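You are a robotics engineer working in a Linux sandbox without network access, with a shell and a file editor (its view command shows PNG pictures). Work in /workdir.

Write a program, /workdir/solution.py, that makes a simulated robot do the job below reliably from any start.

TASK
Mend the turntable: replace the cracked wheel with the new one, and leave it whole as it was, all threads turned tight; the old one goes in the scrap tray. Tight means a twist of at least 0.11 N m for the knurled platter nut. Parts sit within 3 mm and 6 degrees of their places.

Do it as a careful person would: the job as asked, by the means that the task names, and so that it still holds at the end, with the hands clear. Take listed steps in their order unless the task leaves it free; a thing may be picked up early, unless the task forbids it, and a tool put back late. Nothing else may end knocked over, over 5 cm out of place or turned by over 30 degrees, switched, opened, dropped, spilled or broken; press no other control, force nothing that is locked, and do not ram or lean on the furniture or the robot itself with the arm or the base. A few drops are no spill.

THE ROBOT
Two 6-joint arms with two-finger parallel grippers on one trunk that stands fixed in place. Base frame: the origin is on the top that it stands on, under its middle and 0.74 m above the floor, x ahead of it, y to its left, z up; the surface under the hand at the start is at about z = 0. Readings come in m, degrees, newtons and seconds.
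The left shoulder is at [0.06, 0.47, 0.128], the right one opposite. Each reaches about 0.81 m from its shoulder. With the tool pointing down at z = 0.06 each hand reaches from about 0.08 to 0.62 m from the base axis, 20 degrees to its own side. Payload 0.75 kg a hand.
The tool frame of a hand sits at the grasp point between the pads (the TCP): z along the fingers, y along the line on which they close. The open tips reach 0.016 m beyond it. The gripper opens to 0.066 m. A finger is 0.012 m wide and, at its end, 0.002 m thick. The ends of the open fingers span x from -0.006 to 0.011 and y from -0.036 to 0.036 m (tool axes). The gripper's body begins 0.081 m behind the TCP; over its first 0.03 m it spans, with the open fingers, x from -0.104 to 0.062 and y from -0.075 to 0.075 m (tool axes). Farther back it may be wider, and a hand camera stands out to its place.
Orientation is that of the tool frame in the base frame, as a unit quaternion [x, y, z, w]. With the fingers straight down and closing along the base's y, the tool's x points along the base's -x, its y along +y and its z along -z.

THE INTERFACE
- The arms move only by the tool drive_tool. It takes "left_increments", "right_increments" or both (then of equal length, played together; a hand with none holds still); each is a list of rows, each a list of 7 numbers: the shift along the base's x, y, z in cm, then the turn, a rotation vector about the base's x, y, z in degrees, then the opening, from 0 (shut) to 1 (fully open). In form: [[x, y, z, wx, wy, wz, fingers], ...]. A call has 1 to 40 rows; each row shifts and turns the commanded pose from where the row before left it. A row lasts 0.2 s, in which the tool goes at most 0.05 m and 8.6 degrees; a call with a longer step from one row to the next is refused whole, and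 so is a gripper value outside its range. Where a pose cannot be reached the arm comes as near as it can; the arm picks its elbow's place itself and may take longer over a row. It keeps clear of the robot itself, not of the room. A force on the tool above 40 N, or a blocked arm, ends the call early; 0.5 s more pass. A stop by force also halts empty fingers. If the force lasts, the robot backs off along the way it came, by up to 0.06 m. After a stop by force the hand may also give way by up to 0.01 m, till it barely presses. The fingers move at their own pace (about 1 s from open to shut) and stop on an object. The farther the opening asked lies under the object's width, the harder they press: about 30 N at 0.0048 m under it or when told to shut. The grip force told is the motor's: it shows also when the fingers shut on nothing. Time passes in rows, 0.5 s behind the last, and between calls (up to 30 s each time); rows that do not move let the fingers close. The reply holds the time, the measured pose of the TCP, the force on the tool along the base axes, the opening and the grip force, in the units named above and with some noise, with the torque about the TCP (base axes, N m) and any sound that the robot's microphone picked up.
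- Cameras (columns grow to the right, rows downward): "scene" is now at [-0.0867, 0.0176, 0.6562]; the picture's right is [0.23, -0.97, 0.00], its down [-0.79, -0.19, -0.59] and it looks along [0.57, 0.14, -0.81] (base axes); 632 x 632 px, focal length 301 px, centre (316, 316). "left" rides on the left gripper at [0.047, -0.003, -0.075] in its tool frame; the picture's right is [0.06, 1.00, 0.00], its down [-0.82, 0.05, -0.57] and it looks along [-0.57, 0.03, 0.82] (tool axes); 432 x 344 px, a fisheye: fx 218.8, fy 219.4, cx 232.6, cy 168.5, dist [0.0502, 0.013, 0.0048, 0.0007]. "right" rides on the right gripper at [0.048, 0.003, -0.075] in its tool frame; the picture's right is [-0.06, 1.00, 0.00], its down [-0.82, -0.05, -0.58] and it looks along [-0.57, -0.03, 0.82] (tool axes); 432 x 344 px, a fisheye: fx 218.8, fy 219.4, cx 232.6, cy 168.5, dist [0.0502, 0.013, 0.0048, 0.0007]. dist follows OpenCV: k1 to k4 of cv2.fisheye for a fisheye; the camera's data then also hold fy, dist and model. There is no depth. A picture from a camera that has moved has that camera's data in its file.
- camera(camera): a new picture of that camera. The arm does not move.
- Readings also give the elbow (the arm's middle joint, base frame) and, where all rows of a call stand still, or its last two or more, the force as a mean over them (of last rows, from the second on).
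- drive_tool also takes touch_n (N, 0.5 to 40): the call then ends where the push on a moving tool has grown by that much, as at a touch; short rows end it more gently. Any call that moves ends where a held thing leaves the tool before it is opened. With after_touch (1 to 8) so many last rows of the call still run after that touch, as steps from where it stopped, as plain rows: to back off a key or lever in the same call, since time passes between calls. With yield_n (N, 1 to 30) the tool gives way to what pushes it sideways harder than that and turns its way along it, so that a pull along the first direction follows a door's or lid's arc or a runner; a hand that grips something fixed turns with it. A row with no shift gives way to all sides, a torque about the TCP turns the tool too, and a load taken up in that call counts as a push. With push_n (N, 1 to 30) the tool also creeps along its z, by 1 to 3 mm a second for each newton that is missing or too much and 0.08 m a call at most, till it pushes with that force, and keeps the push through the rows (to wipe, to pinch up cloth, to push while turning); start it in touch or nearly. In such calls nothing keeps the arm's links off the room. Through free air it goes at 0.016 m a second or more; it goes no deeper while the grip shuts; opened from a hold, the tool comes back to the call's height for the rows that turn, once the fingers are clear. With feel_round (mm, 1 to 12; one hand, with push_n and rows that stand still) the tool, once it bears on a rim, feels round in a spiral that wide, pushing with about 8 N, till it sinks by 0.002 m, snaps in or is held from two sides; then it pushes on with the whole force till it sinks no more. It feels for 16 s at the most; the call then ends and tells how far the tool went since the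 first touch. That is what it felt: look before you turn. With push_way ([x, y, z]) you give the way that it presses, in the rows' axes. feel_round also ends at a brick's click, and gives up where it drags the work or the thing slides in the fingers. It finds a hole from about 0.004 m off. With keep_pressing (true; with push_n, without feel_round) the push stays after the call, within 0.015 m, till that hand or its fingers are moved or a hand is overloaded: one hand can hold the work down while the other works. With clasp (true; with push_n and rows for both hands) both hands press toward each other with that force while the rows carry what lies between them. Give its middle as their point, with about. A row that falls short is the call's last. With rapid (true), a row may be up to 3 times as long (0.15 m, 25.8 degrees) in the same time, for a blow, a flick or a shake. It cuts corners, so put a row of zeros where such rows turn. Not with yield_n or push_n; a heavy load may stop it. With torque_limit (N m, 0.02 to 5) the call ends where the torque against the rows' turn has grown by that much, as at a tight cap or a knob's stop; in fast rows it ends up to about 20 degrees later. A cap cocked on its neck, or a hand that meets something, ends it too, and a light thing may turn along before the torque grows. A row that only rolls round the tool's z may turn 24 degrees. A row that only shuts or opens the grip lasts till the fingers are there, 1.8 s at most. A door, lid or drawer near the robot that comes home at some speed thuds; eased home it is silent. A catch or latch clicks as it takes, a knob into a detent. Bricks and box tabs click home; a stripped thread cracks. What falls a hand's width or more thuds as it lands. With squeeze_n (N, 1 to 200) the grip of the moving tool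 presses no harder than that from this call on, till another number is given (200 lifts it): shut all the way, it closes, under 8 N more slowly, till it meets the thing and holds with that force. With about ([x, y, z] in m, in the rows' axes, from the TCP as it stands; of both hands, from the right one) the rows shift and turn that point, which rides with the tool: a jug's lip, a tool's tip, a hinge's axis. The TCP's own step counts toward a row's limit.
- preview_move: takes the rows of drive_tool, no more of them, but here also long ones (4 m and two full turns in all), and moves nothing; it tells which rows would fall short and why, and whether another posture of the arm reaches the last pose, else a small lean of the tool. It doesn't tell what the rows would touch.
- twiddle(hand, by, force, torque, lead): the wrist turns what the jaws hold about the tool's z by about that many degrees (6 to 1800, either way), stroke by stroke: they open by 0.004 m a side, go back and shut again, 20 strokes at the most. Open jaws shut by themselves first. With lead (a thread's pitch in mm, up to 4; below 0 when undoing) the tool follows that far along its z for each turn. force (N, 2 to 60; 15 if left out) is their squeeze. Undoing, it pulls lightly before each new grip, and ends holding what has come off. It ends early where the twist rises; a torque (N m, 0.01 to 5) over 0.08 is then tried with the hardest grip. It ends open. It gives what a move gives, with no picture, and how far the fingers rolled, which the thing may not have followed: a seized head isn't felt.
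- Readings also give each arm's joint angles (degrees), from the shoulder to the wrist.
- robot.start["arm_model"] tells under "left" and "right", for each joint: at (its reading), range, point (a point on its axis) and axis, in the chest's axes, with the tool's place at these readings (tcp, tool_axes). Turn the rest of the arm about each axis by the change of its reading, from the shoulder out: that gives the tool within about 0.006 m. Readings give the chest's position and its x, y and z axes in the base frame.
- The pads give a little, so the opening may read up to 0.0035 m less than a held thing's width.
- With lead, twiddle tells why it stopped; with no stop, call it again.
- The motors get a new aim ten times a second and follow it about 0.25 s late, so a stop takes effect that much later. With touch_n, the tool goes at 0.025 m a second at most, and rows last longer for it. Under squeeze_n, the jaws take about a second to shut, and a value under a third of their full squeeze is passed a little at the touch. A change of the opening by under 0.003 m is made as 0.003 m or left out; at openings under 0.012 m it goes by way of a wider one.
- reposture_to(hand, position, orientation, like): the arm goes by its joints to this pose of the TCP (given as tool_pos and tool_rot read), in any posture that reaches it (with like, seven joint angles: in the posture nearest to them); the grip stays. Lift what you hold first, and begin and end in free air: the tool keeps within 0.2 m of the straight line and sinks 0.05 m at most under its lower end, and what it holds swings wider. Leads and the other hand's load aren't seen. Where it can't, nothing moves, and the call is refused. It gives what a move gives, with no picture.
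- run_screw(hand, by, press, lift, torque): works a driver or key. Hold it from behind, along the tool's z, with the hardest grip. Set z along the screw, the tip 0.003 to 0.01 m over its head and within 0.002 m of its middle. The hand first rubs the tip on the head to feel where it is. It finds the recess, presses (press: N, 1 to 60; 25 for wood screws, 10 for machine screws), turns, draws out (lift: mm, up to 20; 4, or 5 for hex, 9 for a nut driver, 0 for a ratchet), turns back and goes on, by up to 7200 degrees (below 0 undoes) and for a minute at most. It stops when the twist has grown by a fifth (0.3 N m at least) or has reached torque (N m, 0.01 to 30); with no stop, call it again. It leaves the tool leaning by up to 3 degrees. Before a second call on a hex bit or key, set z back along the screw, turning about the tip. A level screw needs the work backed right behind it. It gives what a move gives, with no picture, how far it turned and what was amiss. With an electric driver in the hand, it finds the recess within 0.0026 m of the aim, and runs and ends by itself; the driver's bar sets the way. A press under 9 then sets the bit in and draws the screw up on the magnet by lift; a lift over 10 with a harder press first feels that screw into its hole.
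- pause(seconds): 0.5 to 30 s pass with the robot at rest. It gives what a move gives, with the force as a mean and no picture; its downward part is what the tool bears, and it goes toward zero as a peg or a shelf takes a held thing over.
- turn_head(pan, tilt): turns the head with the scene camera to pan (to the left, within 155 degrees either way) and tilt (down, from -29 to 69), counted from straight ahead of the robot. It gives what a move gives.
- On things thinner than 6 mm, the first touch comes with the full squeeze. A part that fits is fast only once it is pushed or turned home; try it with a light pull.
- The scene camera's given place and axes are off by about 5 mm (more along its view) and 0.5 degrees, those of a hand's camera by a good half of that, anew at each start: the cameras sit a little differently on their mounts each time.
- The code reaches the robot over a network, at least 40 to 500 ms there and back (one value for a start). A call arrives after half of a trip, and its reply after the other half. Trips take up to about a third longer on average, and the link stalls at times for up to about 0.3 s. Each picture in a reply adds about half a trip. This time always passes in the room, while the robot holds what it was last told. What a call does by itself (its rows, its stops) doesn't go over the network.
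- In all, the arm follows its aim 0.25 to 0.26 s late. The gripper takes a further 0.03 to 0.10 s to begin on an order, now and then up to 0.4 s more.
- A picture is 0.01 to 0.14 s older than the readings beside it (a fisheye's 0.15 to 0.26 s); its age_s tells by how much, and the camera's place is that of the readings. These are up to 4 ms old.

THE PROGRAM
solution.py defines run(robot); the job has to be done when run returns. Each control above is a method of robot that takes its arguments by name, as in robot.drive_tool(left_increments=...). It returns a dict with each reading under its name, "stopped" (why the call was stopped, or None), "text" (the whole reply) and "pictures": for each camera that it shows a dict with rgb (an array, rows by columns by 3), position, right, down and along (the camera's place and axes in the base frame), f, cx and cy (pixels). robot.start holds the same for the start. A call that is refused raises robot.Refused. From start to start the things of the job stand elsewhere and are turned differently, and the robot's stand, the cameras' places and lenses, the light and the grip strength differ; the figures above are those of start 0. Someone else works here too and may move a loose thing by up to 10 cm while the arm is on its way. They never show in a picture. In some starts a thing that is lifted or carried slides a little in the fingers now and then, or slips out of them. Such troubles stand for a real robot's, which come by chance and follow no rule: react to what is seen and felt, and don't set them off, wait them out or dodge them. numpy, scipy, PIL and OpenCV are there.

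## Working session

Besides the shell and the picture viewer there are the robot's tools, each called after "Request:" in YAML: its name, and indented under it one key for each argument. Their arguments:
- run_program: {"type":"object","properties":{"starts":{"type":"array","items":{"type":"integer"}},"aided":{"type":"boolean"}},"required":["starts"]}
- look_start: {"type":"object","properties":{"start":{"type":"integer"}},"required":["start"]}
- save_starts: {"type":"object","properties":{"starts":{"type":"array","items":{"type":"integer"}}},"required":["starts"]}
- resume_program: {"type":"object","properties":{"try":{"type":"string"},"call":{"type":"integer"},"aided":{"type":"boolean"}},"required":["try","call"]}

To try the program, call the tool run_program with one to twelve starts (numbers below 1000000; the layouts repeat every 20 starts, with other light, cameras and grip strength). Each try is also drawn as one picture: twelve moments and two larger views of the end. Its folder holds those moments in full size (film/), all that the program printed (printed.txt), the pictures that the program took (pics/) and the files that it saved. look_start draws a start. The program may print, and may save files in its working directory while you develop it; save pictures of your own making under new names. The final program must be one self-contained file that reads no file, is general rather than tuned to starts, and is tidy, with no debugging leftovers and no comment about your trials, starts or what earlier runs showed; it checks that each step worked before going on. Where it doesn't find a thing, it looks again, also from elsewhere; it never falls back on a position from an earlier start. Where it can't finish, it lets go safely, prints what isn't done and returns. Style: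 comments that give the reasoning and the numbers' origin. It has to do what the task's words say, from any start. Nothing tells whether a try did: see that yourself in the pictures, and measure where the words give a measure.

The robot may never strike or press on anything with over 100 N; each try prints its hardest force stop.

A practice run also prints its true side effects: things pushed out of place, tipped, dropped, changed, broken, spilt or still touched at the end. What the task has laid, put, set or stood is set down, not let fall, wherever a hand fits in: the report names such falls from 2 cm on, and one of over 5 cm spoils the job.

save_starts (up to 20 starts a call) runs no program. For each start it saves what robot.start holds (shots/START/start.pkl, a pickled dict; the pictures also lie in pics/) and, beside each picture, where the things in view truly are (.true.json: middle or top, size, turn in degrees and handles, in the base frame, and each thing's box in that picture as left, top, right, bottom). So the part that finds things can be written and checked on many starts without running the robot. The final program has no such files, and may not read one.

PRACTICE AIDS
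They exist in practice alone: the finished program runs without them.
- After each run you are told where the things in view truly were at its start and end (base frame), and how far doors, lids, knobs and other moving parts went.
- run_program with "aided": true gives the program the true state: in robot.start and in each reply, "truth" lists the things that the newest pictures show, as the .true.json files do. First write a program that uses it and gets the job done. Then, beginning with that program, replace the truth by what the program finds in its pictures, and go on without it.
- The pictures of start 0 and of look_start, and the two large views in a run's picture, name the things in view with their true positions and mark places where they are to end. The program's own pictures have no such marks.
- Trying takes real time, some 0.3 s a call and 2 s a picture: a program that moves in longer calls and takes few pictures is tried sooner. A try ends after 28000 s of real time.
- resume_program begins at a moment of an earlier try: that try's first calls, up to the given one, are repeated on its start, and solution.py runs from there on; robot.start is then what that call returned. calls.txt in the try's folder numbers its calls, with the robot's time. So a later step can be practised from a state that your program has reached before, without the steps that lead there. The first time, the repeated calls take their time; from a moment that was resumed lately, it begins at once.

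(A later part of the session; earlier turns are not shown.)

```bash
cd /workdir && cat src/f_job.py
```

```text
# ----------------------------------------------------------------------------------------- the job

# The hand as a body of revolution: radius, and height above the fingertips.
HAND_PROFILE = [(0.045, 0.0), (0.065, 0.035), (0.085, 0.065), (0.12, 0.082)]
STROKE = 162  # the wrist's roll to either side; its end stops are at 175
STROKE_TURNS = 2 * STROKE / 360
TIGHT = 0.11 + 0.045  # N m: the twist that the task asks for, and the wrist's own friction
ATTEMPTS = 4  # at each step
# From over these points a hand's camera covers all that the arms can reach.
LOOKOUTS = [np.array([x, y, 0.0]) for y in (0.05, 0.30, 0.55, -0.20, -0.45) for x in (0.15, 0.32)]


class Job:
    def __init__(self, robot):
        self.robot = robot
        self.left, self.right = self.hands = Hand(robot, "left"), Hand(robot, "right")
        self.gains = self.bench = None

    def other(self, hand):
        return self.right if hand is self.left else self.left

    def nearer(self, spot):
        return min(self.hands, key=lambda hand: hand.reach(spot))

    def hand_for(self, spot, wanted):
        return wanted if wanted.reach(spot) < wanted.EASY_REACH else self.nearer(spot)

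    # ---- moving about

    def travel(self, hand, position, yaw, lean=0.0):
        """Go to a pose, passing upright 2 cm over whatever lies on the way."""
        here, stops = hand.position, []
        if norm((position - here)[:2]) > 0.02 or abs(wrap(yaw - hand.yaw)) > 10:
            profile = HAND_PROFILE + ([(hand.held.radius + 0.02, -hand.held.tips)] if hand.held else [])
            tops = [top - above for distance, top in self.bench.obstacles(np.linspace(here, position, 60))
                    for radius, above in profile if distance.min() < radius]
            z = max(max(tops, default=0.0) + TIPS + 0.02, position[2] + 0.02)
            if here[2] < z - 0.003 or hand.lean:
                stops.append((at_height(here, z), hand.yaw, 0.0))
            if z > position[2] + 0.025 or lean:
                stops.append((at_height(position, z), yaw, 0.0))
        hand.arrive(*stops, (position, yaw, lean), speed=0.10 if hand.held else 0.18)

    def withdraw(self, hand):
        """Lift a hand and take it to the side, ahead of its shoulder."""
        rest = hand.shoulder + [0.25, 0.0, 0.10]
        if norm(hand.position - rest) > 0.03:
            lift = [(at_height(hand.position, 0.18), hand.yaw, hand.lean)] if hand.position[2] < 0.17 else []
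            hand.go(*lift, (rest, 0.0, 0.0), speed=0.2)

    def overlook(self, spot):
        """Bring the nearer empty hand to where its camera has a spot in full view, and return that hand."""
        hand = min(self.hands, key=lambda hand: (hand.held is not None, hand.reach(spot)))
        self.withdraw(self.other(hand))
        if hand.held is None:
            hand.open(FULL_OPENING)
        out = toward(hand.azimuth(spot))
        position = at_height(hand.shoulder + np.clip(hand.reach(spot) - 0.04, 0.2, 0.54) * out, 0.19)
        self.travel(hand, position, self.bench.best_yaw(hand, NEW_WHEEL, position))
        return hand

    # ---- looking

    def overview(self):
        """A picture of the scene with the arms out of the way."""
        for hand in self.hands:
            self.withdraw(hand)
        data = self.robot.camera(camera="scene")["pictures"]["scene"]
        if self.gains is None:
            self.gains = colour_gains(Picture(data))
        return Picture(data, self.gains)

    def see_case(self, hand):
        """Look at the case, and put the hand's idea of its own pose right by it. Returns the picture."""
        bench, picture = self.bench, hand.look()
        past_held = deepcopy(picture)
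        if hand.held:
            body = [rim(on_axis(z), hand.held.radius + 0.002, None).points for z in (0, hand.held.height)]
            pixels = picture.pixels(place(hand.hold, np.concatenate(body)), hand.mount)
            past_held.cover(cv2.convexHull(pixels.astype(np.float32)))
        camera = inverse(bench.case) @ picture.camera
        top = next((part for part in (PLATTER, OLD_WHEEL, NEW_WHEEL) if part in bench.seated), None)
        tilt = 0.7 + np.sqrt(hand.doubt[3, 3])
        wrist = place(camera @ inverse(hand.mount), [0, 0, -hand.WRIST])

        def fit_from(swing, reaches):
            guess = pose(wrist - turn(swing) @ wrist, turn(swing)) @ camera
            return fit_outlines([(past_held, case_outlines(top))], guess, (0.008,) * 3 + (tilt, tilt, 3),
                                reaches, guess[:3, 3])

        # A narrow search is not led astray by other edges; wide ones bridge the wrist's first errors.
        narrow = fit_from([0, 0, 0], (8, 5, 3, 2))
        wide = max((fit_from([x * tilt, y * tilt, 0], (24, 14, 8, 4, 2)) for x in (0, -1, 1) for y in (0, -1, 1)),
                   key=lambda fit: fit.points)
        fit = wide if wide.points > 1.2 * narrow.points else narrow
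        if fit.points < 45 or fit.share < 0.3:
            raise Trouble("the turntable is not where it was")
        seen = bench.case @ fit.camera @ inverse(hand.mount)
        hand.learn(seen)
        # Arm and scene camera agree within 2 cm; anything beyond that is the case's own move.
        shift = hand.shift + seen[:3, 3] - hand.position
        hand.shift = at_height(np.clip(shift, -0.02, 0.02), shift[2])
        bench.case[:3, 3] += hand.shift - shift
        picture.camera = bench.case @ fit.camera
        return picture

    def see_part(self, hand, part, spot):
        """Look for a part that is not held, at a spot or within 20 cm of it. Returns where it stands, or None."""
        bench = self.bench
        if part in bench.seated:
            self.see_case(hand)
            return bench.spot(part)
        picture = hand.look()
        step, reach = (0.004, 24) if part is PLATTER else (0.0015, 10)
        guesses = [guess for guess, _ in bench.hints(picture, part, spot - 0.2, spot + 0.2, step)]
        guesses.sort(key=lambda guess: norm(guess - spot))
        if part in bench.loose:
            guesses.append(bench.loose.pop(part))
        for guess in guesses:
            found, way = find_lie(picture, part, guess) if part in (NUT, CAP) else (guess, UP)
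            bench.tumbled.pop(part, None)
            if way is not UP:
                bench.tumbled[part] = way
                if way is not DOWN:
                    bench.loose[part] = found
                    break
            # The part's size in the picture gives the hand's height, but on the dark mat its foot does not show.
            on_mat = guess[2] not in (0.0, TRAY_FLOOR_Z, DECK_Z, part.seat[2])
            spread = (0.005, 0.005, 0.0002 if on_mat else 0.004, 1, 1, 0.01)
            seen = fit_part(picture, part, pose(guess), spread, (reach, 10, 6, 4, 2, 2))
            if seen is None or abs(guess[2] - seen[2, 3]) > 0.012:
                continue
            if bench.on_pin(guess, part):
                bench.seated.append(part)
            else:
                hand.shift[2] += guess[2] - seen[2, 3]
                bench.loose[part] = at_height(seen[:3, 3], guess[2])
            break
        return bench.spot(part)

    def see_held(self, hand, picture):
        """Measure how the part lies in the fingers, down which it may slide. Returns whether it lies square."""
        part, tool = hand.held, picture.camera @ inverse(hand.mount)
        if part in self.bench.tumbled:
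            return True
        for slid in np.arange(0, part.height - part.tips, 0.005):
            seen = fit_part(picture, part, tool @ pose(on_axis(slid)) @ hand.hold,
                            (0.002, 0.001, 0.002, 1, 2, 0.01), (12, 7, 4, 2, 2))
            if seen is not None:
                seen = inverse(tool) @ seen
                hand.hold[:3, 3] = seen[:3, 3]
                return seen[2, 2] < -np.cos(np.radians(5))
        return False

    def see_tray(self, hand):
        picture = hand.look()
        fit = fit_outlines([(picture, tray_outlines)], inverse(self.bench.tray) @ picture.camera,
                           (0.015, 0.015, 0.002, 0.5, 0.5, 6), (36, 20, 10, 5, 2))
        if fit.points < 35:
            self.bench.tray = None
            raise Trouble("the tray is not where it was")
        self.bench.tray = upright(picture.camera @ inverse(fit.camera))

    def scene_hints(self, picture, part):
        """The places where a picture of the scene may show a part, the likeliest first."""
        hints = self.bench.hints(picture, part, WORK_LOW, WORK_HIGH, 0.004 if part is PLATTER else 0.002)
        return [spot for spot, _ in sorted(hints, key=lambda hint: -hint[1])]

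    def locate(self, part):
        """Where a part stands. A lost one is sought where the scene camera hints at it, then everywhere."""
        if self.bench.spot(part) is None:
            for spot in self.scene_hints(self.overview(), part)[:3] + LOOKOUTS:
                if self.see_part(self.overlook(spot), part, at_height(spot, 0)) is not None:
                    break
            else:
                raise Trouble(f"the {part.name} is nowhere in sight")
        return self.bench.spot(part)

    def is_seated(self, part):
        """Whether a part is on its pin. One that has slipped out of the fingers may be back there."""
        if all(hand.held is not part for hand in self.hands):
            self.locate(part)
        return part in self.bench.seated

    def locate_tray(self):
        bench, lookouts = self.bench, iter(LOOKOUTS)
        if bench.tray is None:
            bench.tray = find_tray(self.overview(), bench.case)
        while bench.tray is None:
            spot = next(lookouts, None)
            if spot is None:
                raise Trouble("the tray is nowhere in sight")
            bench.tray = find_tray(self.overlook(spot).look(), bench.case)
        return bench.tray[:3, 3]

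    # ---- handling

    def grip_point(self, part, spot, yaw, lean=0.0):
        """The tool's position for taking a part: 2 mm aside puts it on the middle of the pads.

        The nut is turned, so it has to be on the wrist's axis.
        """
        middle = [0.0 if part is NUT else 0.002, 0.0, TIPS + part.tips - part.height / 2]
        return spot + on_axis(part.height / 2) - pointing(yaw, lean) @ middle

    def seat_yaw(self, part):
        """At the pin the fingers keep clear of the motor's shaft, and the camera has motor and spindle in view."""
        azimuth = self.left.azimuth(self.bench.seat(part))
        if part in (NUT, PLATTER):
            return azimuth
        return azimuth + np.clip(wrap(heading(-self.bench.case[:3, 1]) - azimuth), -STROKE, STROKE)

    def reach_round(self, hand, part, yaw=None, higher=0.0, lean=0.0):
        """Bring the open fingers round a part, looking as they come nearer. Returns where it stands."""
        def see():
            seen = self.see_part(hand, part, spot)
            if seen is None or (hand.lean_for(seen) > 8 and self.nearer(seen) is not hand):
                raise Trouble(f"the {part.name} is not where it was")
            return seen

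        def aim(above=0.0):
            return self.grip_point(part, spot, yaw, lean) + (higher + above) * UP

        hand.open(part.width + ROOM)
        clear = part.height - part.tips + 0.012
        spot, free_yaw = self.bench.spot(part), yaw is None
        for look in range(7):
            if free_yaw and (look == 0 or norm((spot - hand.position)[:2]) > 0.02):
                yaw = self.bench.best_yaw(hand, part, self.grip_point(part, spot, 0))
            self.travel(hand, aim(clear + (0.015 if look == 0 else 0)), yaw, lean)
            spot = see()
            tilt = norm(turn_vector(hand.tool[:3, :3] @ hand.stance(aim(), yaw, lean)[:3, :3].T)[:2])
            way = self.bench.tumbled.get(part, DOWN)
            swing = 0 if way is DOWN else wrap(2 * (heading(way) - yaw)) / 2  # the pads go along one that lies
            if abs(swing) > 10:
                yaw += swing - 180 * np.fix(wrap(yaw + swing - hand.azimuth(spot)) / STROKE)
            elif norm((aim() - hand.position)[:2]) < 0.003 and tilt < 1 + 0.5 * look:
                break
        hand.creep(aim(0.004))
        spot = see()
        if norm((aim() - hand.position)[:2]) > 0.007:
            raise Trouble(f"the {part.name} is not between the fingers")
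        hand.creep(aim(), within=0.0008)
        return spot

    def grip(self, hand, part, spot):
        hand.open(0)
        if hand.width < part.width / 2:
            self.bench.forget(part)
        if abs(hand.width - part.width + 0.0015) > 0.003:  # the pads give by 0 to 3.5 mm
            raise Trouble(f"the fingers missed the {part.name}")
        hand.held, hand.hold = part, inverse(hand.tool) @ pose(spot)
        hand.hold[1, 3] = 0.0  # the fingers centre it

    def take(self, hand, part, yaw=None, lean=0.0):
        self.withdraw(self.other(hand))
        seated = part in self.bench.seated
        self.grip(hand, part, self.reach_round(hand, part, self.seat_yaw(part) if seated else yaw, lean=lean))
        self.bench.forget(part)
        hand.rise(0.012 + part.depth * seated)

    def fetch(self, hand, part):
        """Get a part squarely into a hand. If it is too far or lies askew, it is set down and taken anew."""
        for _ in range(3):
            if all(h.held is not part for h in self.hands):
                self.take(self.hand_for(self.locate(part), hand), part)
            holder = hand if hand.held is part else self.other(hand)
            if self.see_held(holder, holder.look()) and holder is hand:
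                return
            between_arms = at_height(self.left.shoulder + self.right.shoulder, 0) / 2 + [0.2, 0, 0]
            near = hand.position if holder is hand else between_arms
            self.set_down(holder, self.bench.free_spot(part, {hand, holder}, near))
        raise Trouble(f"the {part.name} does not lie square in the fingers")

    def fetch_upright(self, part):
        """Get the nut or the cap into the left hand, open end down.

        One that has tumbled is tipped a quarter turn at a time, by setting it down with the hand
        leaning. From its side it falls on an end beyond 36 degrees, from an end on its side beyond 60.
        The hand leans sideways, for outward its wrist would come straight.
        """
        hand, bench = self.left, self.bench
        if hand.held is part:  # after a failed try it gets a new look and a new grip
            self.set_down(hand, bench.free_spot(part, [hand], hand.position))
        self.fetch(hand, part)
        if part not in bench.tumbled:
            return
        spot = bench.free_spot(part, [hand], hand.position, side=1)
        yaw = hand.azimuth(spot) + 90
        for _ in range(5):
            if bench.tumbled[part] is DOWN:
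                self.set_down(hand, spot, yaw)
                self.take(hand, part, yaw, lean=-30)
            self.set_down(hand, spot, yaw, lean=47)
            self.take(hand, part, yaw)
            if part not in bench.tumbled:
                return self.fetch(hand, part)
        raise Trouble(f"the {part.name} cannot be stood up")

    def over(self, hand, spot, yaw, lean=0.0):
        """The tool's position that puts the held part on a spot."""
        near = abs(wrap(yaw - hand.yaw)) < 5 and lean == hand.lean and norm((spot - hand.position)[:2]) < 0.02
        return spot - (hand.tool if near else hand.stance(spot + TIPS * UP, yaw, lean))[:3, :3] @ hand.hold[:3, 3]

    def let_go(self, hand):
        part = hand.held
        hand.relax()
        hand.open(part.width + ROOM)
        hand.rise(part.height - part.tips + 0.015)
        hand.anchor()

    def set_down(self, hand, spot, yaw=None, lean=0.0):
        part = hand.held
        self.withdraw(self.other(hand))
        if yaw is None:
            yaw = self.bench.best_yaw(hand, part, self.grip_point(part, spot, 0))
        rest = spot + part.radius * np.sin(np.radians(lean)) * UP  # tilted, it comes down on its edge
        self.travel(hand, self.over(hand, rest, yaw, lean) + 0.02 * UP, yaw, lean)
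        self.see_held(hand, hand.look())
        aim = self.over(hand, rest, yaw, lean)
        hand.creep(aim + 0.008 * UP)
        if not hand.press(aim - 0.015 * UP):
            raise Trouble(f"nothing takes the {part.name}'s weight")
        self.bench.loose[part] = at_height(place(hand.tool, hand.hold[:3, 3]), spot[2])
        self.let_go(hand)

    def park(self, part, near):
        """Set a part down out of the way, where the left hand finds it again."""
        self.fetch(self.left, part)
        self.set_down(self.left, self.bench.free_spot(part, [self.left], near))

    def proud(self):
        """How far the part in the left hand stands above its seat."""
        return place(self.left.tool, self.left.hold[:3, 3])[2] - self.left.held.seat[2]

    def slide_on(self, roll=0):
        """Line the left hand's part up with its pin, and lower it till something stops it."""
        hand, part = self.left, self.left.held
        yaw = self.seat_yaw(part) + roll

        def aim(above):
            return self.over(hand, self.bench.seat(part) + above * UP, yaw)

        def look():
            # The platter hides the case from the camera; the cap does not show against the brass wheel.
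            picture = hand.look() if part is PLATTER else self.see_case(hand)
            if part is not CAP and not self.see_held(hand, picture):
                raise Trouble(f"the {part.name} has turned in the fingers")

        self.withdraw(self.right)
        for _ in range(5):
            self.travel(hand, aim(part.depth + 0.015), yaw)
            look()
            if norm((aim(0) - hand.position)[:2]) < 0.002:
                break
        hand.creep(aim(part.depth + 0.005), within=0.0008)
        look()
        hand.creep(aim(part.depth + 0.001), within=0.0005)
        hand.press(aim(-0.008))

    # ---- the steps

    def prepare(self):
        """Find the things, and each camera's place on its hand."""
        # The head first looks a little to the left, where the arms leave most in view.
        for pan, tilt in ((10, 56), (35, 50), (-20, 50)):
            self.robot.turn_head(pan=pan, tilt=tilt)
            picture = self.overview()
            case = find_case(picture)
            if case is not None:
                break
        else:
            raise Trouble("the turntable is not in sight")
        self.bench = Bench(picture, case)
        for spot in self.scene_hints(picture, NEW_WHEEL)[:1]:
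            self.bench.loose[NEW_WHEEL] = spot
        for hand in self.hands:
            hand.anchor()
            hand.calibrate()

    def unscrew(self):
        """Turn the nut anticlockwise stroke by stroke, till a light pull lifts it off."""
        hand, yaw = self.left, self.seat_yaw(NUT)
        self.travel(hand, self.bench.seat(NUT) + 0.075 * UP, yaw)
        self.see_case(hand)
        spot = self.reach_round(hand, NUT, yaw)
        hand.relax()
        for stroke in range(14):
            hand.roll_to(-STROKE)
            self.grip(hand, NUT, spot)
            hand.roll_to(STROKE)
            spot = spot + STROKE_TURNS * PITCH * UP
            hand.hold = inverse(hand.tool) @ pose(spot)
            if (stroke + 1) * STROKE_TURNS > THREAD_TURNS and hand.pull(5):
                return self.bench.forget(NUT)
            hand.open(NUT.width + 0.010)
        raise Trouble("the nut does not come off")

    def remove_nut(self):
        if self.is_seated(NUT):
            self.unscrew()
        self.park(NUT, (self.bench.seat(NUT) + self.left.shoulder + [0.25, 0, 0]) / 2)

    def remove_platter(self):
        self.park(PLATTER, self.left.shoulder + [0.28, 0.0, 0.0])

    def brace_pose(self, back, up):
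        """A pose of the right hand with its fingertips near the place where it holds the case down."""
        hand, case = self.right, self.bench.case
        side = np.clip(wrap(heading(hand.shoulder - self.bench.seat(CAP)) - heading(case[:3, 0])), -12, 40)
        tip = place(case, PIN + DECK_Z * UP + 0.115 * toward(side))
        yaw = hand.azimuth(tip)
        lean = max(33.0, hand.lean_for(tip + 0.01 * UP))
        return tip - hand.stance(tip, yaw, lean)[:3, :3] @ [0.008, 0, TIPS] - back * toward(yaw) + up * UP, yaw, lean

    def pull_cap(self, force):
        """Returns whether the cap came off. If it pops just as the pull ends, a light one lifts it."""
        self.left.sounds = ""
        return self.left.pull(force) or ("pop" in self.left.sounds and self.left.pull(5))

    def pull_cap_braced(self):
        """Pull the cap with up to 28 N, more than the case's weight holds: the right hand presses it down."""
        left, right, middle = self.left, self.right, self.bench.case[:3, 3]
        self.withdraw(left)
        yaw = right.azimuth(middle)
        self.travel(right, middle - 0.13 * toward(yaw) + 0.19 * UP, yaw)
        self.see_case(right)
        right.go(self.brace_pose(0.07, 0.06))
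        right.open(0)
        # The left hand's slim side, with the camera, faces the right hand.
        self.grip(left, CAP, self.reach_round(left, CAP, right.azimuth(self.bench.seat(CAP))))
        right.go(self.brace_pose(0.02, 0.05), self.brace_pose(0.0, 0.03), self.brace_pose(0.0, 0.008), speed=0.08)
        if not right.press(self.brace_pose(0.0, -0.015)[0]):
            raise Trouble("the right hand does not meet the deck")
        right.bear_down(22)
        freed = self.pull_cap(28)
        if freed:
            self.bench.forget(CAP)
        right.relax()
        right.go(self.brace_pose(0.0, 0.03), self.brace_pose(0.02, 0.05), self.brace_pose(0.07, 0.07), speed=0.08)
        self.withdraw(right)
        if not freed:
            raise Trouble("the cap does not come off")

    def remove_cap(self):
        hand = self.left
        if self.is_seated(CAP):
            self.grip(hand, CAP, self.reach_round(hand, CAP, self.seat_yaw(CAP)))
            if not self.pull_cap(10):  # the case begins to tip at about 18 N
                self.let_go(hand)
                self.pull_cap_braced()
            self.bench.forget(CAP)
        self.park(CAP, place(self.bench.case, [-0.085, 0.05, 0.0]))

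    def scrap_wheel(self):
        bench = self.bench
        hand = self.hand_for(self.locate_tray(), self.left)
        self.fetch(hand, OLD_WHEEL)
        self.withdraw(self.other(hand))
        # The fingers open along the tray's length.
        yaw = min(heading(bench.tray[:3, 1]) + np.array([0, 180]),
                  key=lambda yaw: abs(wrap(yaw - hand.azimuth(bench.tray[:3, 3]))))
        self.travel(hand, bench.tray[:3, 3] + 0.09 * UP, yaw)
        self.see_tray(hand)
        self.set_down(hand, at_height(bench.tray[:3, 3], TRAY_FLOOR_Z), yaw)
        spot = self.see_part(hand, OLD_WHEEL, bench.spot(OLD_WHEEL))
        if spot is None or beyond_box(spot, bench.tray, TRAY_HALF) > -OLD_WHEEL.radius:
            raise Trouble("the cracked wheel is not in the tray")

    def fit_loosely(self, part):
        """Put the part in the left hand on its pin, and let go of it."""
        self.slide_on()
        for _ in range(3):  # the platter may catch on the spindle's tip, on its shoulder and on the wheel
            if self.proud() > 0.002:
                self.left.feel(0.003, 8)
        if abs(self.proud()) > 0.003:
            raise Trouble(f"the {part.name} does not go down its pin")
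        self.bench.seated.append(part)
        self.let_go(self.left)

    def fit_wheel(self):
        self.fetch(self.left, NEW_WHEEL)
        self.fit_loosely(NEW_WHEEL)

    def push_home(self):
        """Push down harder and harder, to just under the robot's limit of 40 N. Returns whether the cap snapped in."""
        hand = self.left
        for _ in range(10):
            if "snap" in hand.sounds or hand.force[2] > 34:
                break
            hand.strain(37)
        return "snap" in hand.sounds

    def fit_cap(self):
        hand = self.left
        if not self.is_seated(CAP):
            self.fetch_upright(CAP)
            hand.sounds = ""
            self.slide_on()
            if self.proud() > 0.0025:  # on its pin it sinks to within 2 mm before it needs a push
                hand.feel(0.002, 12)
            if not self.push_home() and hand.pull(10):
                raise Trouble("the cap does not go on its pin")
            self.bench.seated.append(CAP)
            self.let_go(hand)
        if "snap" not in hand.sounds:
            self.press_cap()

    def press_cap(self):
        """A cap that sticks part way may have slid in the pads; the shut fingertips press it home."""
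        hand, yaw = self.left, self.seat_yaw(CAP)

        def aim(above):
            return self.bench.seat(CAP) + (CAP.height + TIPS + above) * UP + 0.002 * toward(yaw)

        for _ in range(2):
            self.travel(hand, aim(0.015), yaw)
            self.see_case(hand)
        hand.open(0)
        hand.creep(aim(0.005))
        hand.press(aim(-0.004))
        snapped = self.push_home()
        hand.relax()
        hand.rise(0.02)
        if not snapped:
            raise Trouble("the cap does not snap on")

    def fit_platter(self):
        """The platter hides the case from the camera, so the empty hand first learns its way to the spindle."""
        hand = self.left
        if hand.held is PLATTER:
            self.remove_platter()
        spot = self.bench.seat(PLATTER) + (PLATTER.depth + 0.015) * UP
        for _ in range(2):
            self.travel(hand, self.grip_point(PLATTER, spot, self.seat_yaw(PLATTER)), self.seat_yaw(PLATTER))
            self.see_case(hand)
        shift = hand.shift.copy()
        self.fetch(hand, PLATTER)
        hand.shift = shift
        self.fit_loosely(PLATTER)

    def start_nut(self):
        """Press the nut lightly on the spindle and give it one stroke; it must then bear a light pull."""
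        hand = self.left
        if self.is_seated(NUT):
            self.unscrew()
        self.fetch_upright(NUT)
        self.slide_on(STROKE)
        hand.roll_to(-STROKE)
        if hand.pull(5):
            raise Trouble("the nut does not take the thread")
        self.bench.seated.append(NUT)
        self.let_go(hand)

    def wind(self):
        """One clockwise stroke in steps. Returns the highest twist, as the mean of three readings.

        The twist builds up over the nut's last 30 degrees; from there on the steps are small, for the
        thread's sake. Near 0.2 N m the pads begin to slip over the knurling.
        """
        hand, twists = self.left, []
        while hand.roll > 10 - STROKE:
            hand.roll_by(-15 if len(twists) >= 3 and max(twists[-3:]) < 0.09 else -2.5)
            twists.append(hand.torque[2])
            if sum(twists[-3:]) / 3 > 0.2 or sum(twist > 0.12 for twist in twists) > 14:
                break
        return np.convolve(twists, [1 / 3] * 3).max()

    def tighten_nut(self):
        hand = self.left
        spot = self.reach_round(hand, NUT, self.seat_yaw(NUT), higher=0.0025)  # the nut draws the hand down with it
        hand.relax()
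        for _ in range(THREAD_TURNS + 3):
            hand.roll_to(STROKE)
            self.grip(hand, NUT, spot)
            twist = self.wind()
            if twist > TIGHT:
                print(f"The nut is tight; the wrist read {twist:.2f} N m.")
                return self.let_go(hand)
            hand.open(NUT.width + 0.010)
        raise Trouble("the nut does not get tight")

    def stand_clear(self):
        if find_case(self.overview(), self.bench.case) is None:
            raise Trouble("the turntable is not in sight")

    def steps(self):
        return [self.prepare, self.remove_nut, self.remove_platter, self.remove_cap, self.scrap_wheel, self.fit_wheel,
                self.fit_cap, self.fit_platter, self.start_nut, self.tighten_nut, self.stand_clear]

    # ---- when something goes wrong

    def recover(self):
        """Let go of what is fast on the case, draw back and look again."""
        for hand in (self.left, self.right):
            hand.relax()
            part = hand.held
            if part is not None and part not in self.bench.seated:
                off = place(hand.tool, hand.hold[:3, 3]) - self.bench.seat(part)
                if norm(off[:2]) < 0.008 and off[2] < part.depth and not hand.pull(10):
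                    self.bench.seated.append(part)
            if part is None or part in self.bench.seated:
                hand.open(hand.width + ROOM)
        for hand in (self.right, self.left):
            self.withdraw(hand)
            hand.anchor()
        if self.bench is not None:
            case = find_case(self.overview(), self.bench.case)
            self.bench.case = self.bench.case if case is None else case

    def put_away(self):
        """Set down whatever is still held, and draw back."""
        for hand in self.hands:
            if hand.held:
                self.set_down(hand, self.bench.free_spot(hand.held, [hand], hand.position))
            self.withdraw(hand)

    def attempt(self, step, troubled=False):
        """Try a step a few times, with a fresh look after each trouble. Returns whether it worked."""
        for _ in range(ATTEMPTS):
            try:
                if troubled:
                    self.recover()
                step()
                return True
            except (Trouble, self.robot.Refused) as trouble:
                print(f"Trouble in {step.__name__}: {trouble}")
                troubled = True
        return False


def run(robot):
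    job = Job(robot)
    steps = job.steps()
    while steps and job.attempt(steps[0]):
        steps.pop(0)
    if steps:
        job.attempt(job.put_away, troubled=True)
        print("Not done:", ", ".join(step.__name__.replace("_", " ") for step in steps))
    else:
        print("The turntable is mended, and the cracked wheel lies in the tray.")
```

```bash
cd /workdir && cat src/z_debug.py && cat dev/x_inject.py && cat dev/x_move.py && cat dev/build.py && cat dev/reach.py && cat dev/tr.sh dev/why.sh dev/seg.sh && ls runs | tail -50
```

```text
import pickle, base64, traceback, os
np.set_printoptions(precision=2, suppress=True, linewidth=220)
PARTS = {p.name: p for p in (NUT, PLATTER, CAP, OLD_WHEEL, NEW_WHEEL)}
TRACE = open('trace.txt', 'w')
def note(*a):
    print(*a, file=TRACE, flush=True)
class Proxy:
    def __init__(s, robot, n):
        s.quiet = None; s.robot, s.n, s.start, s.Refused, s.job, s.truth, s.last = robot, n, robot.start, robot.Refused, None, {}, robot.start
    def __getattr__(s, name):
        def f(**kw):
            r = getattr(s.robot, name)(**kw); s.n += 1
            who = [x.name for x in traceback.extract_stack()[:-1] if x.name not in ('play', 'call', 'drive', 'run', 'w', '<module>', '_run_code', 'see', 'look')][-3:]
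            if name == 'camera':
                note(f"{s.n:4d} cam {kw['camera']} {'/'.join(who)}")
                for t in r.get('truth', []):
                    if 'centre' in t:
                        v = (tuple(t['centre']), t.get('yaw'), t.get('tilt'))
                        if s.truth.get(t['name']) != v: note('        TRUTH', t['name'], *v)
                        s.truth[t['name']] = v
                return r
            if 'time' not in r:
                note(f'{s.n:4d}', name, r['text']); return r
            s.last = r
            if 'heard' in r['text']: note('        HEARD', repr(r.get('heard')))
            if s.quiet is not None and not r['stopped']:
                s.quiet.append(f"{r['left_joint angles'][6]:.0f}:{r['left_torque'][2] * 100:.0f}"); return r
            k = 'right' if 'right_increments' in kw or kw.get('hand') == 'right' else 'left'
            ex = [l[:420] for l in r['text'].split('\n') if l and not l.startswith(('left', 'right', 'chest', 'head', 'time'))]
            o = {a: b for a, b in kw.items() if 'increments' not in a and name != 'reposture_to'}
            note(f"{s.n:4d} {r['time']:6.1f} {k[0].upper()} {'/'.join(who)} n={len(kw.get(k + '_increments', []))} p={np.array(r[k+'_tool_pos'])*1000} F={r[k+'_force']} Tz={r[k+'_torque'][2]} w={r[k+'_grip_width']*1000:.1f} q6={r[k+'_joint angles'][6]}", o or '', r['stopped'] or '', ex or '')
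            return r
        return f
def wrap_method(cls, name, after):
    f = getattr(cls, name)
    def w(self, *a, **k):
        r = f(self, *a, **k); after(self, r, *a, **k); return r
    setattr(cls, name, w)
_fit = fit_outlines
FITS = []
def fit_outlines(views, camera, spread, reaches, pivot=(0, 0, 0)):
    r = _fit(views, camera, spread, reaches, pivot)
    if reaches == (24, 14, 8, 4, 2):
        WIDE.append((r, views, camera, pivot))
        if len(WIDE) < 9: return r
        b = max(WIDE, key=lambda w: w[0].points); WIDE.clear()
        if b[0].points > 1.2 * NARROW[0]: show(*b)
        return r
    NARROW[0] = r.points; show(r, views, camera, pivot); return r
WIDE, NARROW = [], [0]
def show(r, views, camera, pivot):
    note('        fit', r.points, round(r.share, 2), 'moved', (inverse(r.camera) @ np.r_[pivot, 1] - inverse(camera) @ np.r_[pivot, 1])[:3] * 1000, turn_vector(r.camera[:3, :3] @ camera[:3, :3].T))
    p, o = views[-1]; sc = 2
    im = cv2.resize(np.clip(p.rgb[:, :, ::-1], 0, 255).astype(np.uint8), None, fx=sc, fy=sc, interpolation=cv2.INTER_CUBIC)
    for ol in o(r.camera[:3, 3]):
        for u in (p.pixels(ol.points, r.camera) + .5) * sc - .5:
            if np.abs(u).max() < 5000: cv2.circle(im, (int(round(u[0])), int(round(u[1]))), 1, (255, 0, 255), -1)
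        for u in (find_edges(p, r.camera, ol, 2)[1] + .5) * sc - .5: cv2.circle(im, (int(round(u[0])), int(round(u[1]))), 1, (0, 255, 0), -1)
    FITS.append(1); cv2.imwrite(f'fit_{PROXY[0].n:04d}_{len(FITS):03d}.jpg', im, [cv2.IMWRITE_JPEG_QUALITY, 80])
PROXY = []
LOOKS = {}
wrap_method(Hand, 'look', lambda h, r: LOOKS.__setitem__(PROXY[0].n, dict(side=h.side, camera=r.camera.copy(), mount=h.mount, gains=h.gains, width=h.width, angles=h.angles, hold=h.hold, held=h.held and h.held.name, case=PROXY[0].job.bench.case.copy(), seated=[p.name for p in PROXY[0].job.bench.seated])))
wrap_method(Hand, 'creep', lambda h, r, p, *a, **k: note('        creep miss', (p - h.position) * 1000))
wrap_method(Hand, 'press', lambda h, r, *a, **k: note('        press', r, 'at', h.position * 1000, 'goal', h.tool_at(h.goal)[:3, 3] * 1000))
wrap_method(Hand, 'pull', lambda h, r, *a, **k: note('        pull', r, 'at', h.position * 1000, 'goal', h.tool_at(h.goal)[:3, 3] * 1000))
wrap_method(Job, 'proud', lambda j, r: note('        proud', round(r * 1000, 1)))
wrap_method(Bench, 'free_spot', lambda b, r, p, *a, **k: note('        free_spot', p.name, r * 1000))
def _sc(j, r, h):
    t = inverse(j.bench.case) @ h.tool
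    note('        case', j.bench.case[:2, 3] * 1000, round(heading(j.bench.case[:3, 0]), 1), 'tool in case', t[:3, 3] * 1000, 'tilt', np.degrees(t[:2, 2]), 'offs', h.offsets, 'shift', h.shift * 1000)
wrap_method(Job, 'see_case', _sc)
wrap_method(Job, 'see_part', lambda j, r, h, p, s: note('        part', p.name, *(() if r is None else (r * 1000, 'in tool', place(inverse(h.tool), r) * 1000, 'dz', round(h.shift[2] * 1000, 1), j.bench.tumbled.get(p, '')))))
_fp = fit_part
LASTFIT = [None]
def fit_part(picture, *a, **k):
    r = _fp(picture, *a, **k); LASTFIT[0] = None if r is None else inverse(picture.camera) @ r; return r
wrap_method(Job, 'see_held', lambda j, r, h, p: note('        held', r, h.held.name, h.hold[:3, 3] * 1000, 'tilt', None if LASTFIT[0] is None else np.degrees((h.mount @ LASTFIT[0])[:2, 2]), 'off seat', (place(inverse(j.bench.case) @ h.tool, h.hold[:3, 3]) - h.held.seat) * 1000))
def dump(job, i):
    d = dict(i=i, n=job.robot.n, job={k: v for k, v in job.__dict__.items() if k not in ('robot', 'left', 'right', 'hands', 'bench')}, start={k: v for k, v in job.robot.start.items() if k not in ('pictures', 'truth')})
    d['start'].update({k: v for k, v in job.robot.last.items() if k not in ('pictures', 'truth')})
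    for h in job.hands:
        d[h.side] = {k: (v.name if k == 'held' and v else v) for k, v in h.__dict__.items() if k not in ('robot', 'chain', 'reply')}
    if job.bench:
        b = d['bench'] = dict(job.bench.__dict__); b['seated'] = [p.name for p in b['seated']]; b['loose'] = {p.name: v for p, v in b['loose'].items()}; b['tumbled'] = {p.name: v for p, v in b['tumbled'].items()}
        for k in ('bare', 'tall'): b[k] = np.minimum(b[k] * 1000, 255).astype(np.uint8)
    pickle.dump(d, open(f'state_{i}.pkl', 'wb'))
def run(robot):
    import zlib
    d = pickle.loads(zlib.decompress(base64.b64decode(STATE))) if STATE else None
    P = Proxy(robot, d['n'] if d else 0); PROXY.append(P)
    if d: P.start = d['start']
    job = P.job = Job(P)
    if d:
        job.__dict__.update(d['job'])
        for h in job.hands:
            h.__dict__.update(d[h.side]); h.held = PARTS.get(h.held)
        b = job.bench = Bench.__new__(Bench); b.__dict__.update(d['bench'])
        b.seated = [PARTS[p] for p in b.seated]; b.loose = {PARTS[p]: v for p, v in b.loose.items()}; b.tumbled = {PARTS[p]: (DOWN if v[2] < -.5 else v) for p, v in d['bench'].get('tumbled', {}).items()}; b.bare = b.bare / 1000; b.tall = b.tall / 1000
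    try:
        for i, step in enumerate(job.steps()):
            if d and i < d['i']: continue
            dump(job, i)
            if i >= LAST: break
            note('=====', i, step.__name__, 'call', P.n)
            def logged():
                try: step()
                except (Trouble, robot.Refused) as e:
                    note('TROUBLE', e, [x.name for x in traceback.extract_tb(e.__traceback__) if x.name != 'w'][1:]); raise
            logged.__name__ = step.__name__
            if not job.attempt(logged):
                P.camera(camera='left'); job.attempt(job.put_away, troubled=True); raise Trouble('gave up')
        else: dump(job, i + 1)
        extra(job)
        print('END', P.n)
    except Exception as e:
        note(traceback.format_exc()); print('FAILED', repr(e)[:200])
        try:
            P.camera(camera='left'); P.camera(camera='scene')
        except Exception: pass
    pickle.dump(LOOKS, open('looks.pkl', 'wb'))
def extra(job): pass
_rec = Job.recover
def _recover(j):
    note('   -- recover')
    try: _rec(j)
    except Trouble as e: note('TROUBLE in recover', e); raise
Job.recover = _recover
_w = Job.wind
def _wind(j):
    P = j.robot; P.quiet = []
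    try: r = _w(j)
    finally: note('        wind', ' '.join(P.quiet)); P.quiet = None
    note('        twist', round(r, 3), j.left.position * 1000); return r
Job.wind = _wind
# dev only: let go of parts on purpose / spoil beliefs, to test the recovery
PLAN = {}
def plan(job):
    if not PLAN:
        rng = np.random.default_rng(int(abs(job.robot.start['left_force'][0] * 1e3 + job.robot.start['left_tool_pos'][0] * 1e5 + job.robot.start['right_torque'][1] * 1e6)))
        PLAN['rng'] = rng
        drops = [('nut', 1), ('cap', 1), ('cap', 2), ('nut', 2), ('new wheel', 1)]
        PLAN['drop'] = {drops[k]: rng.uniform(0.02, 0.05) for k in rng.choice(5, 2, replace=False, p=[.25, .25, .2, .2, .1])}
        PLAN['move'] = ['nut', 'cap', 'platter', 'tray', 'case'][rng.integers(5)]
        PLAN['lifts'] = {}
        note('PLAN', PLAN['drop'], PLAN['move']); print('PLAN', PLAN['drop'], PLAN['move'])
    return PLAN
_grip = Job.grip
def grip2(j, hand, part, spot):
    _grip(j, hand, part, spot); hand.z0 = hand.aim[2, 3]
    hand.key = (part.name, 1 if part in j.bench.seated or part is NEW_WHEEL else 2)
Job.grip = grip2
_play = Hand.play
def play2(h, rows, **o):
    job = PROXY[0].job
    if h.held and not o and job is not None:
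        p = plan(job); height = p['drop'].get(getattr(h, 'key', None))
        if height is not None:
            z = h.aim[2, 3] + np.cumsum([r[2] for r in rows]) - h.z0
            xy = np.cumsum([norm(r[:2]) for r in rows])
            if z.max() > height or (z.max() > 0.018 and xy[-1] > 0.03):
                k = int(np.argmax((z > height) | (xy > 0.03))); del p['drop'][h.key]
                _play(h, rows[:k + 1]); part = h.held
                note('INJECT drop', h.key, round(z[k] * 1000)); h.open(part.width + 0.008); h.open(0); h.settle()
                raise Trouble(f'the {part.name} has slipped out of the fingers')
    return _play(h, rows, **o)
Hand.play = play2
def spoil(name, step):
    f = getattr(Job, step)
    def w(j):
        p = plan(j)
        if p['move'] == name:
            p['move'] = None; d = toward(p['rng'].uniform(0, 360)) * p['rng'].uniform(0.04, 0.10); b = j.bench
            note('INJECT move', name, d * 1000)
            if name == 'tray':
                if b.tray is not None: b.tray[:3, 3] += d
            elif name == 'case': b.case[:3, 3] += d * 0.5
            else:
                s = b.loose[PARTS[name]] + d; b.loose[PARTS[name]] = s
        return f(j)
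    w.__name__ = step; setattr(Job, step, w)
spoil('nut', 'start_nut'); spoil('cap', 'fit_cap'); spoil('platter', 'fit_platter'); spoil('tray', 'scrap_wheel'); spoil('case', 'remove_nut')
# dev only: let go of parts on purpose / spoil beliefs, to test the recovery
PLAN = {}
def plan(job):
    if not PLAN:
        rng = np.random.default_rng(int(abs(job.robot.start['left_force'][0] * 1e3 + job.robot.start['left_tool_pos'][0] * 1e5 + job.robot.start['right_torque'][1] * 1e6)))
        PLAN['rng'] = rng
        drops = [('nut', 1), ('cap', 1), ('cap', 2), ('nut', 2), ('new wheel', 1)]
        PLAN['drop'] = {}
        PLAN['move'] = ['cap', 'platter', 'none'][rng.integers(3)]
        PLAN['lifts'] = {}
        note('PLAN', PLAN['drop'], PLAN['move']); print('PLAN', PLAN['drop'], PLAN['move'])
    return PLAN
_grip = Job.grip
def grip2(j, hand, part, spot):
    _grip(j, hand, part, spot); hand.z0 = hand.aim[2, 3]
    hand.key = (part.name, 1 if part in j.bench.seated or part is NEW_WHEEL else 2)
Job.grip = grip2
_play = Hand.play
def play2(h, rows, **o):
    job = PROXY[0].job
    if h.held and not o and job is not None:
        p = plan(job); height = p['drop'].get(getattr(h, 'key', None))
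        if height is not None:
            z = h.aim[2, 3] + np.cumsum([r[2] for r in rows]) - h.z0
            xy = np.cumsum([norm(r[:2]) for r in rows])
            if z.max() > height or (z.max() > 0.018 and xy[-1] > 0.03):
                k = int(np.argmax((z > height) | (xy > 0.03))); del p['drop'][h.key]
                _play(h, rows[:k + 1]); part = h.held
                note('INJECT drop', h.key, round(z[k] * 1000)); h.open(part.width + 0.008); h.open(0); h.settle()
                raise Trouble(f'the {part.name} has slipped out of the fingers')
    return _play(h, rows, **o)
Hand.play = play2
def spoil(name, step):
    f = getattr(Job, step)
    def w(j):
        p = plan(j)
        if p['move'] == name:
            p['move'] = None; d = toward(p['rng'].uniform(0, 360)) * p['rng'].uniform(0.04, 0.10); b = j.bench
            note('INJECT move', name, d * 1000)
            if name == 'tray':
                if b.tray is not None: b.tray[:3, 3] += d
            elif name == 'case': b.case[:3, 3] += d * 0.5
            else:
                s = b.loose[PARTS[name]] + d; b.loose[PARTS[name]] = s
        return f(j)
    w.__name__ = step; setattr(Job, step, w)
spoil('nut', 'start_nut'); spoil('cap', 'fit_cap'); spoil('platter', 'fit_platter'); spoil('tray', 'scrap_wheel'); spoil('case', 'remove_nut')
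"""build.py final | build.py [-s state.pkl] [-l last] [-x extra.py]"""
import sys, glob, base64, zlib, argparse, pickle
a=argparse.ArgumentParser(); a.add_argument('mode',nargs='?'); a.add_argument('-s'); a.add_argument('-l',type=int,default=99); a.add_argument('-x'); a=a.parse_args()
src=''.join(open(f).read() for f in sorted(glob.glob('/workdir/src/[a-y]_*.py'))).rstrip()+'\n'
if a.mode!='final':
    st=base64.b64encode(zlib.compress(open(a.s,'rb').read())).decode() if a.s else ''
    src+=open('/workdir/src/z_debug.py').read()+f'STATE={st!r}\nLAST={a.l}\n'+(open(a.x).read() if a.x else '')
    if a.s: print('resume at call',pickle.load(open(a.s,'rb'))['n'])
compile(src,'solution.py','exec'); open('/workdir/solution.py','w').write(src)
exec(open('/workdir/dev/fake.py').read().split("if __name__")[0])
from lay import truth
import multiprocessing as mp
def one(a):
    i,seed=a; rng=np.random.default_rng(seed); bad=[]
    R=Fake(i); j=Job(R); Hand.calibrate=lambda s:None
    j.prepare(); b=j.bench; L,Rh=j.hands
    for h in j.hands:
        h.shift=np.r_[rng.choice([-.02,.02,0],2),rng.uniform(-.008,.008)]; h.offsets=rng.normal(0,[0,.4,.4,2.5,2,2.5])
    T=truth(i); leans={}
    def t(name,f):
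        try: f()
        except (Trouble,AssertionError) as e: bad.append((name,str(e)))
        for h in j.hands:
            if np.abs(h.angles[5])>170: bad.append((name,'roll',h.angles[5]))
    def park(p,near,hands=None):
        b.forget(p); s=b.free_spot(p,hands or [L],near); b.loose[p]=s
        for h in hands or [L]:
            g=j.grip_point(p,s,0); j.travel(h,g+.02*UP,b.best_yaw(h,p,g)); h.creep(g); leans[p.name+h.side[0]]=h.lean_for(g)
    t('nut',lambda:j.travel(L,b.spot(NUT)+0.075*UP,j.seat_yaw(NUT)))
    t('pn',lambda:park(NUT,(b.seat(NUT)+L.shoulder+[.25,0,0])/2))
    t('pl',lambda:j.travel(L,j.grip_point(PLATTER,b.seat(PLATTER)+.067*UP,0),j.seat_yaw(PLATTER)))
    t('pp',lambda:park(PLATTER,L.shoulder+[.28,0,0]))
    def brace():
        j.withdraw(L); m=b.case[:3,3]; yaw=Rh.azimuth(m); j.travel(Rh,m-0.13*toward(yaw)+0.19*UP,yaw)
        Rh.go(j.brace_pose(.07,.06)); Rh.go(j.brace_pose(0.02, 0.05), j.brace_pose(0.0, 0.03), j.brace_pose(0.0, 0.008)); leans['brace']=Rh.lean; leans['bl']=Rh.lean_for(Rh.position)
        Rh.go(j.brace_pose(0,-.015)); Rh.go(j.brace_pose(0.0, 0.03), j.brace_pose(0.02, 0.05), j.brace_pose(0.07, 0.07)); j.withdraw(Rh)
    t('brace',brace)
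    t('cap',lambda:j.travel(L,j.grip_point(CAP,b.seat(CAP),0),j.seat_yaw(CAP)))
    t('pc',lambda:park(CAP,place(b.case,[-.085,.05,0])))
    t('old',lambda:park(OLD_WHEEL,np.array([.26,0,0]),j.hands))
    if b.tray is not None:
        h=j.hand_for(b.tray[:3,3],L); t('tray',lambda:j.travel(h,b.tray[:3,3]+.09*UP,h.azimuth(b.tray[:3,3]))); leans['tray']=h.lean_for(b.tray[:3,3]+.02*UP)
    w=at_height(T['new wheel']['centre'],0)+np.r_[rng.uniform(-.07,.07,2),0]; h=j.hand_for(w,L); g=j.grip_point(NEW_WHEEL,w,0); leans['wheel']=h.lean_for(g)
    t('wheel',lambda:(j.withdraw(h),j.travel(h,g+.03*UP,b.best_yaw(h,NEW_WHEEL,g))))
    for s in LOOKOUTS+[w]: t('look',lambda:j.overlook(s))
    return i,bad,{k:v for k,v in leans.items() if v>0}
if __name__=='__main__':
    with mp.Pool(4) as p:
        for r in p.imap(one,[(i,k*20+i) for k in range(3) for i in range(20)]): print(*r)
#!/bin/bash
# tr.sh run start from to : compact trace between step numbers
sed -n "/===== $3 /,/===== ${4:-99} /p" /workdir/runs/$1_start$2/trace.txt | sed -E 's/_run_code\///; s/ +/ /g; s/\[ /[/g; s/ \]/]/g; s/, /,/g' | cut -c1-${W:-200}
#!/bin/bash
# why.sh run start before after
grep -B${3:-10} -A${4:-2} "^TROUBLE" /workdir/runs/$1_start$2/trace.txt | sed -E 's/_run_code\///; s/ +/ /g; s/\[ /[/g; s/ \]/]/g; s/, /,/g' | cut -c1-${W:-170}
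#!/bin/bash
# seg.sh run start pattern lines
awk -v a="$3" -v n="$4" 'index($0,a)>0 && !s {s=1} s' /workdir/runs/$1_start$2/trace.txt | grep -v "^        fit\|recover/\|creep miss\|/withdraw/\|withdraw/go\|travel/arrive\|arrive/creep" | sed -E 's/_run_code\///; s/\/play2//; s/ +/ /g; s/\[ /[/g; s/ \]/]/g; s/, /,/g' | cut -c1-${W:-165} | head -$4
019_start2001
019_start2102
019_start2204
019_start2308
019_start2409
019_start2510
019_start2612
019_start2714
019_start2815
019_start2916
019_start3017
019_start3118
020_start2001
020_start2409
020_start3200
020_start3302
020_start3403
020_start3505
020_start3606
020_start3708
020_start3811
020_start3913
020_start4015
020_start4117
021_start2001
021_start2409
021_start5000
021_start5104
021_start5207
021_start5310
021_start5412
021_start5514
021_start5615
021_start5716
021_start5818
021_start5919
022_start6002
022_start6103
022_start6205
022_start6306
022_start6408
022_start6511
022_start6613
022_start6717
022_start6800
022_start6909
022_start7012
022_start7115
023_start7012
024_start7012
```

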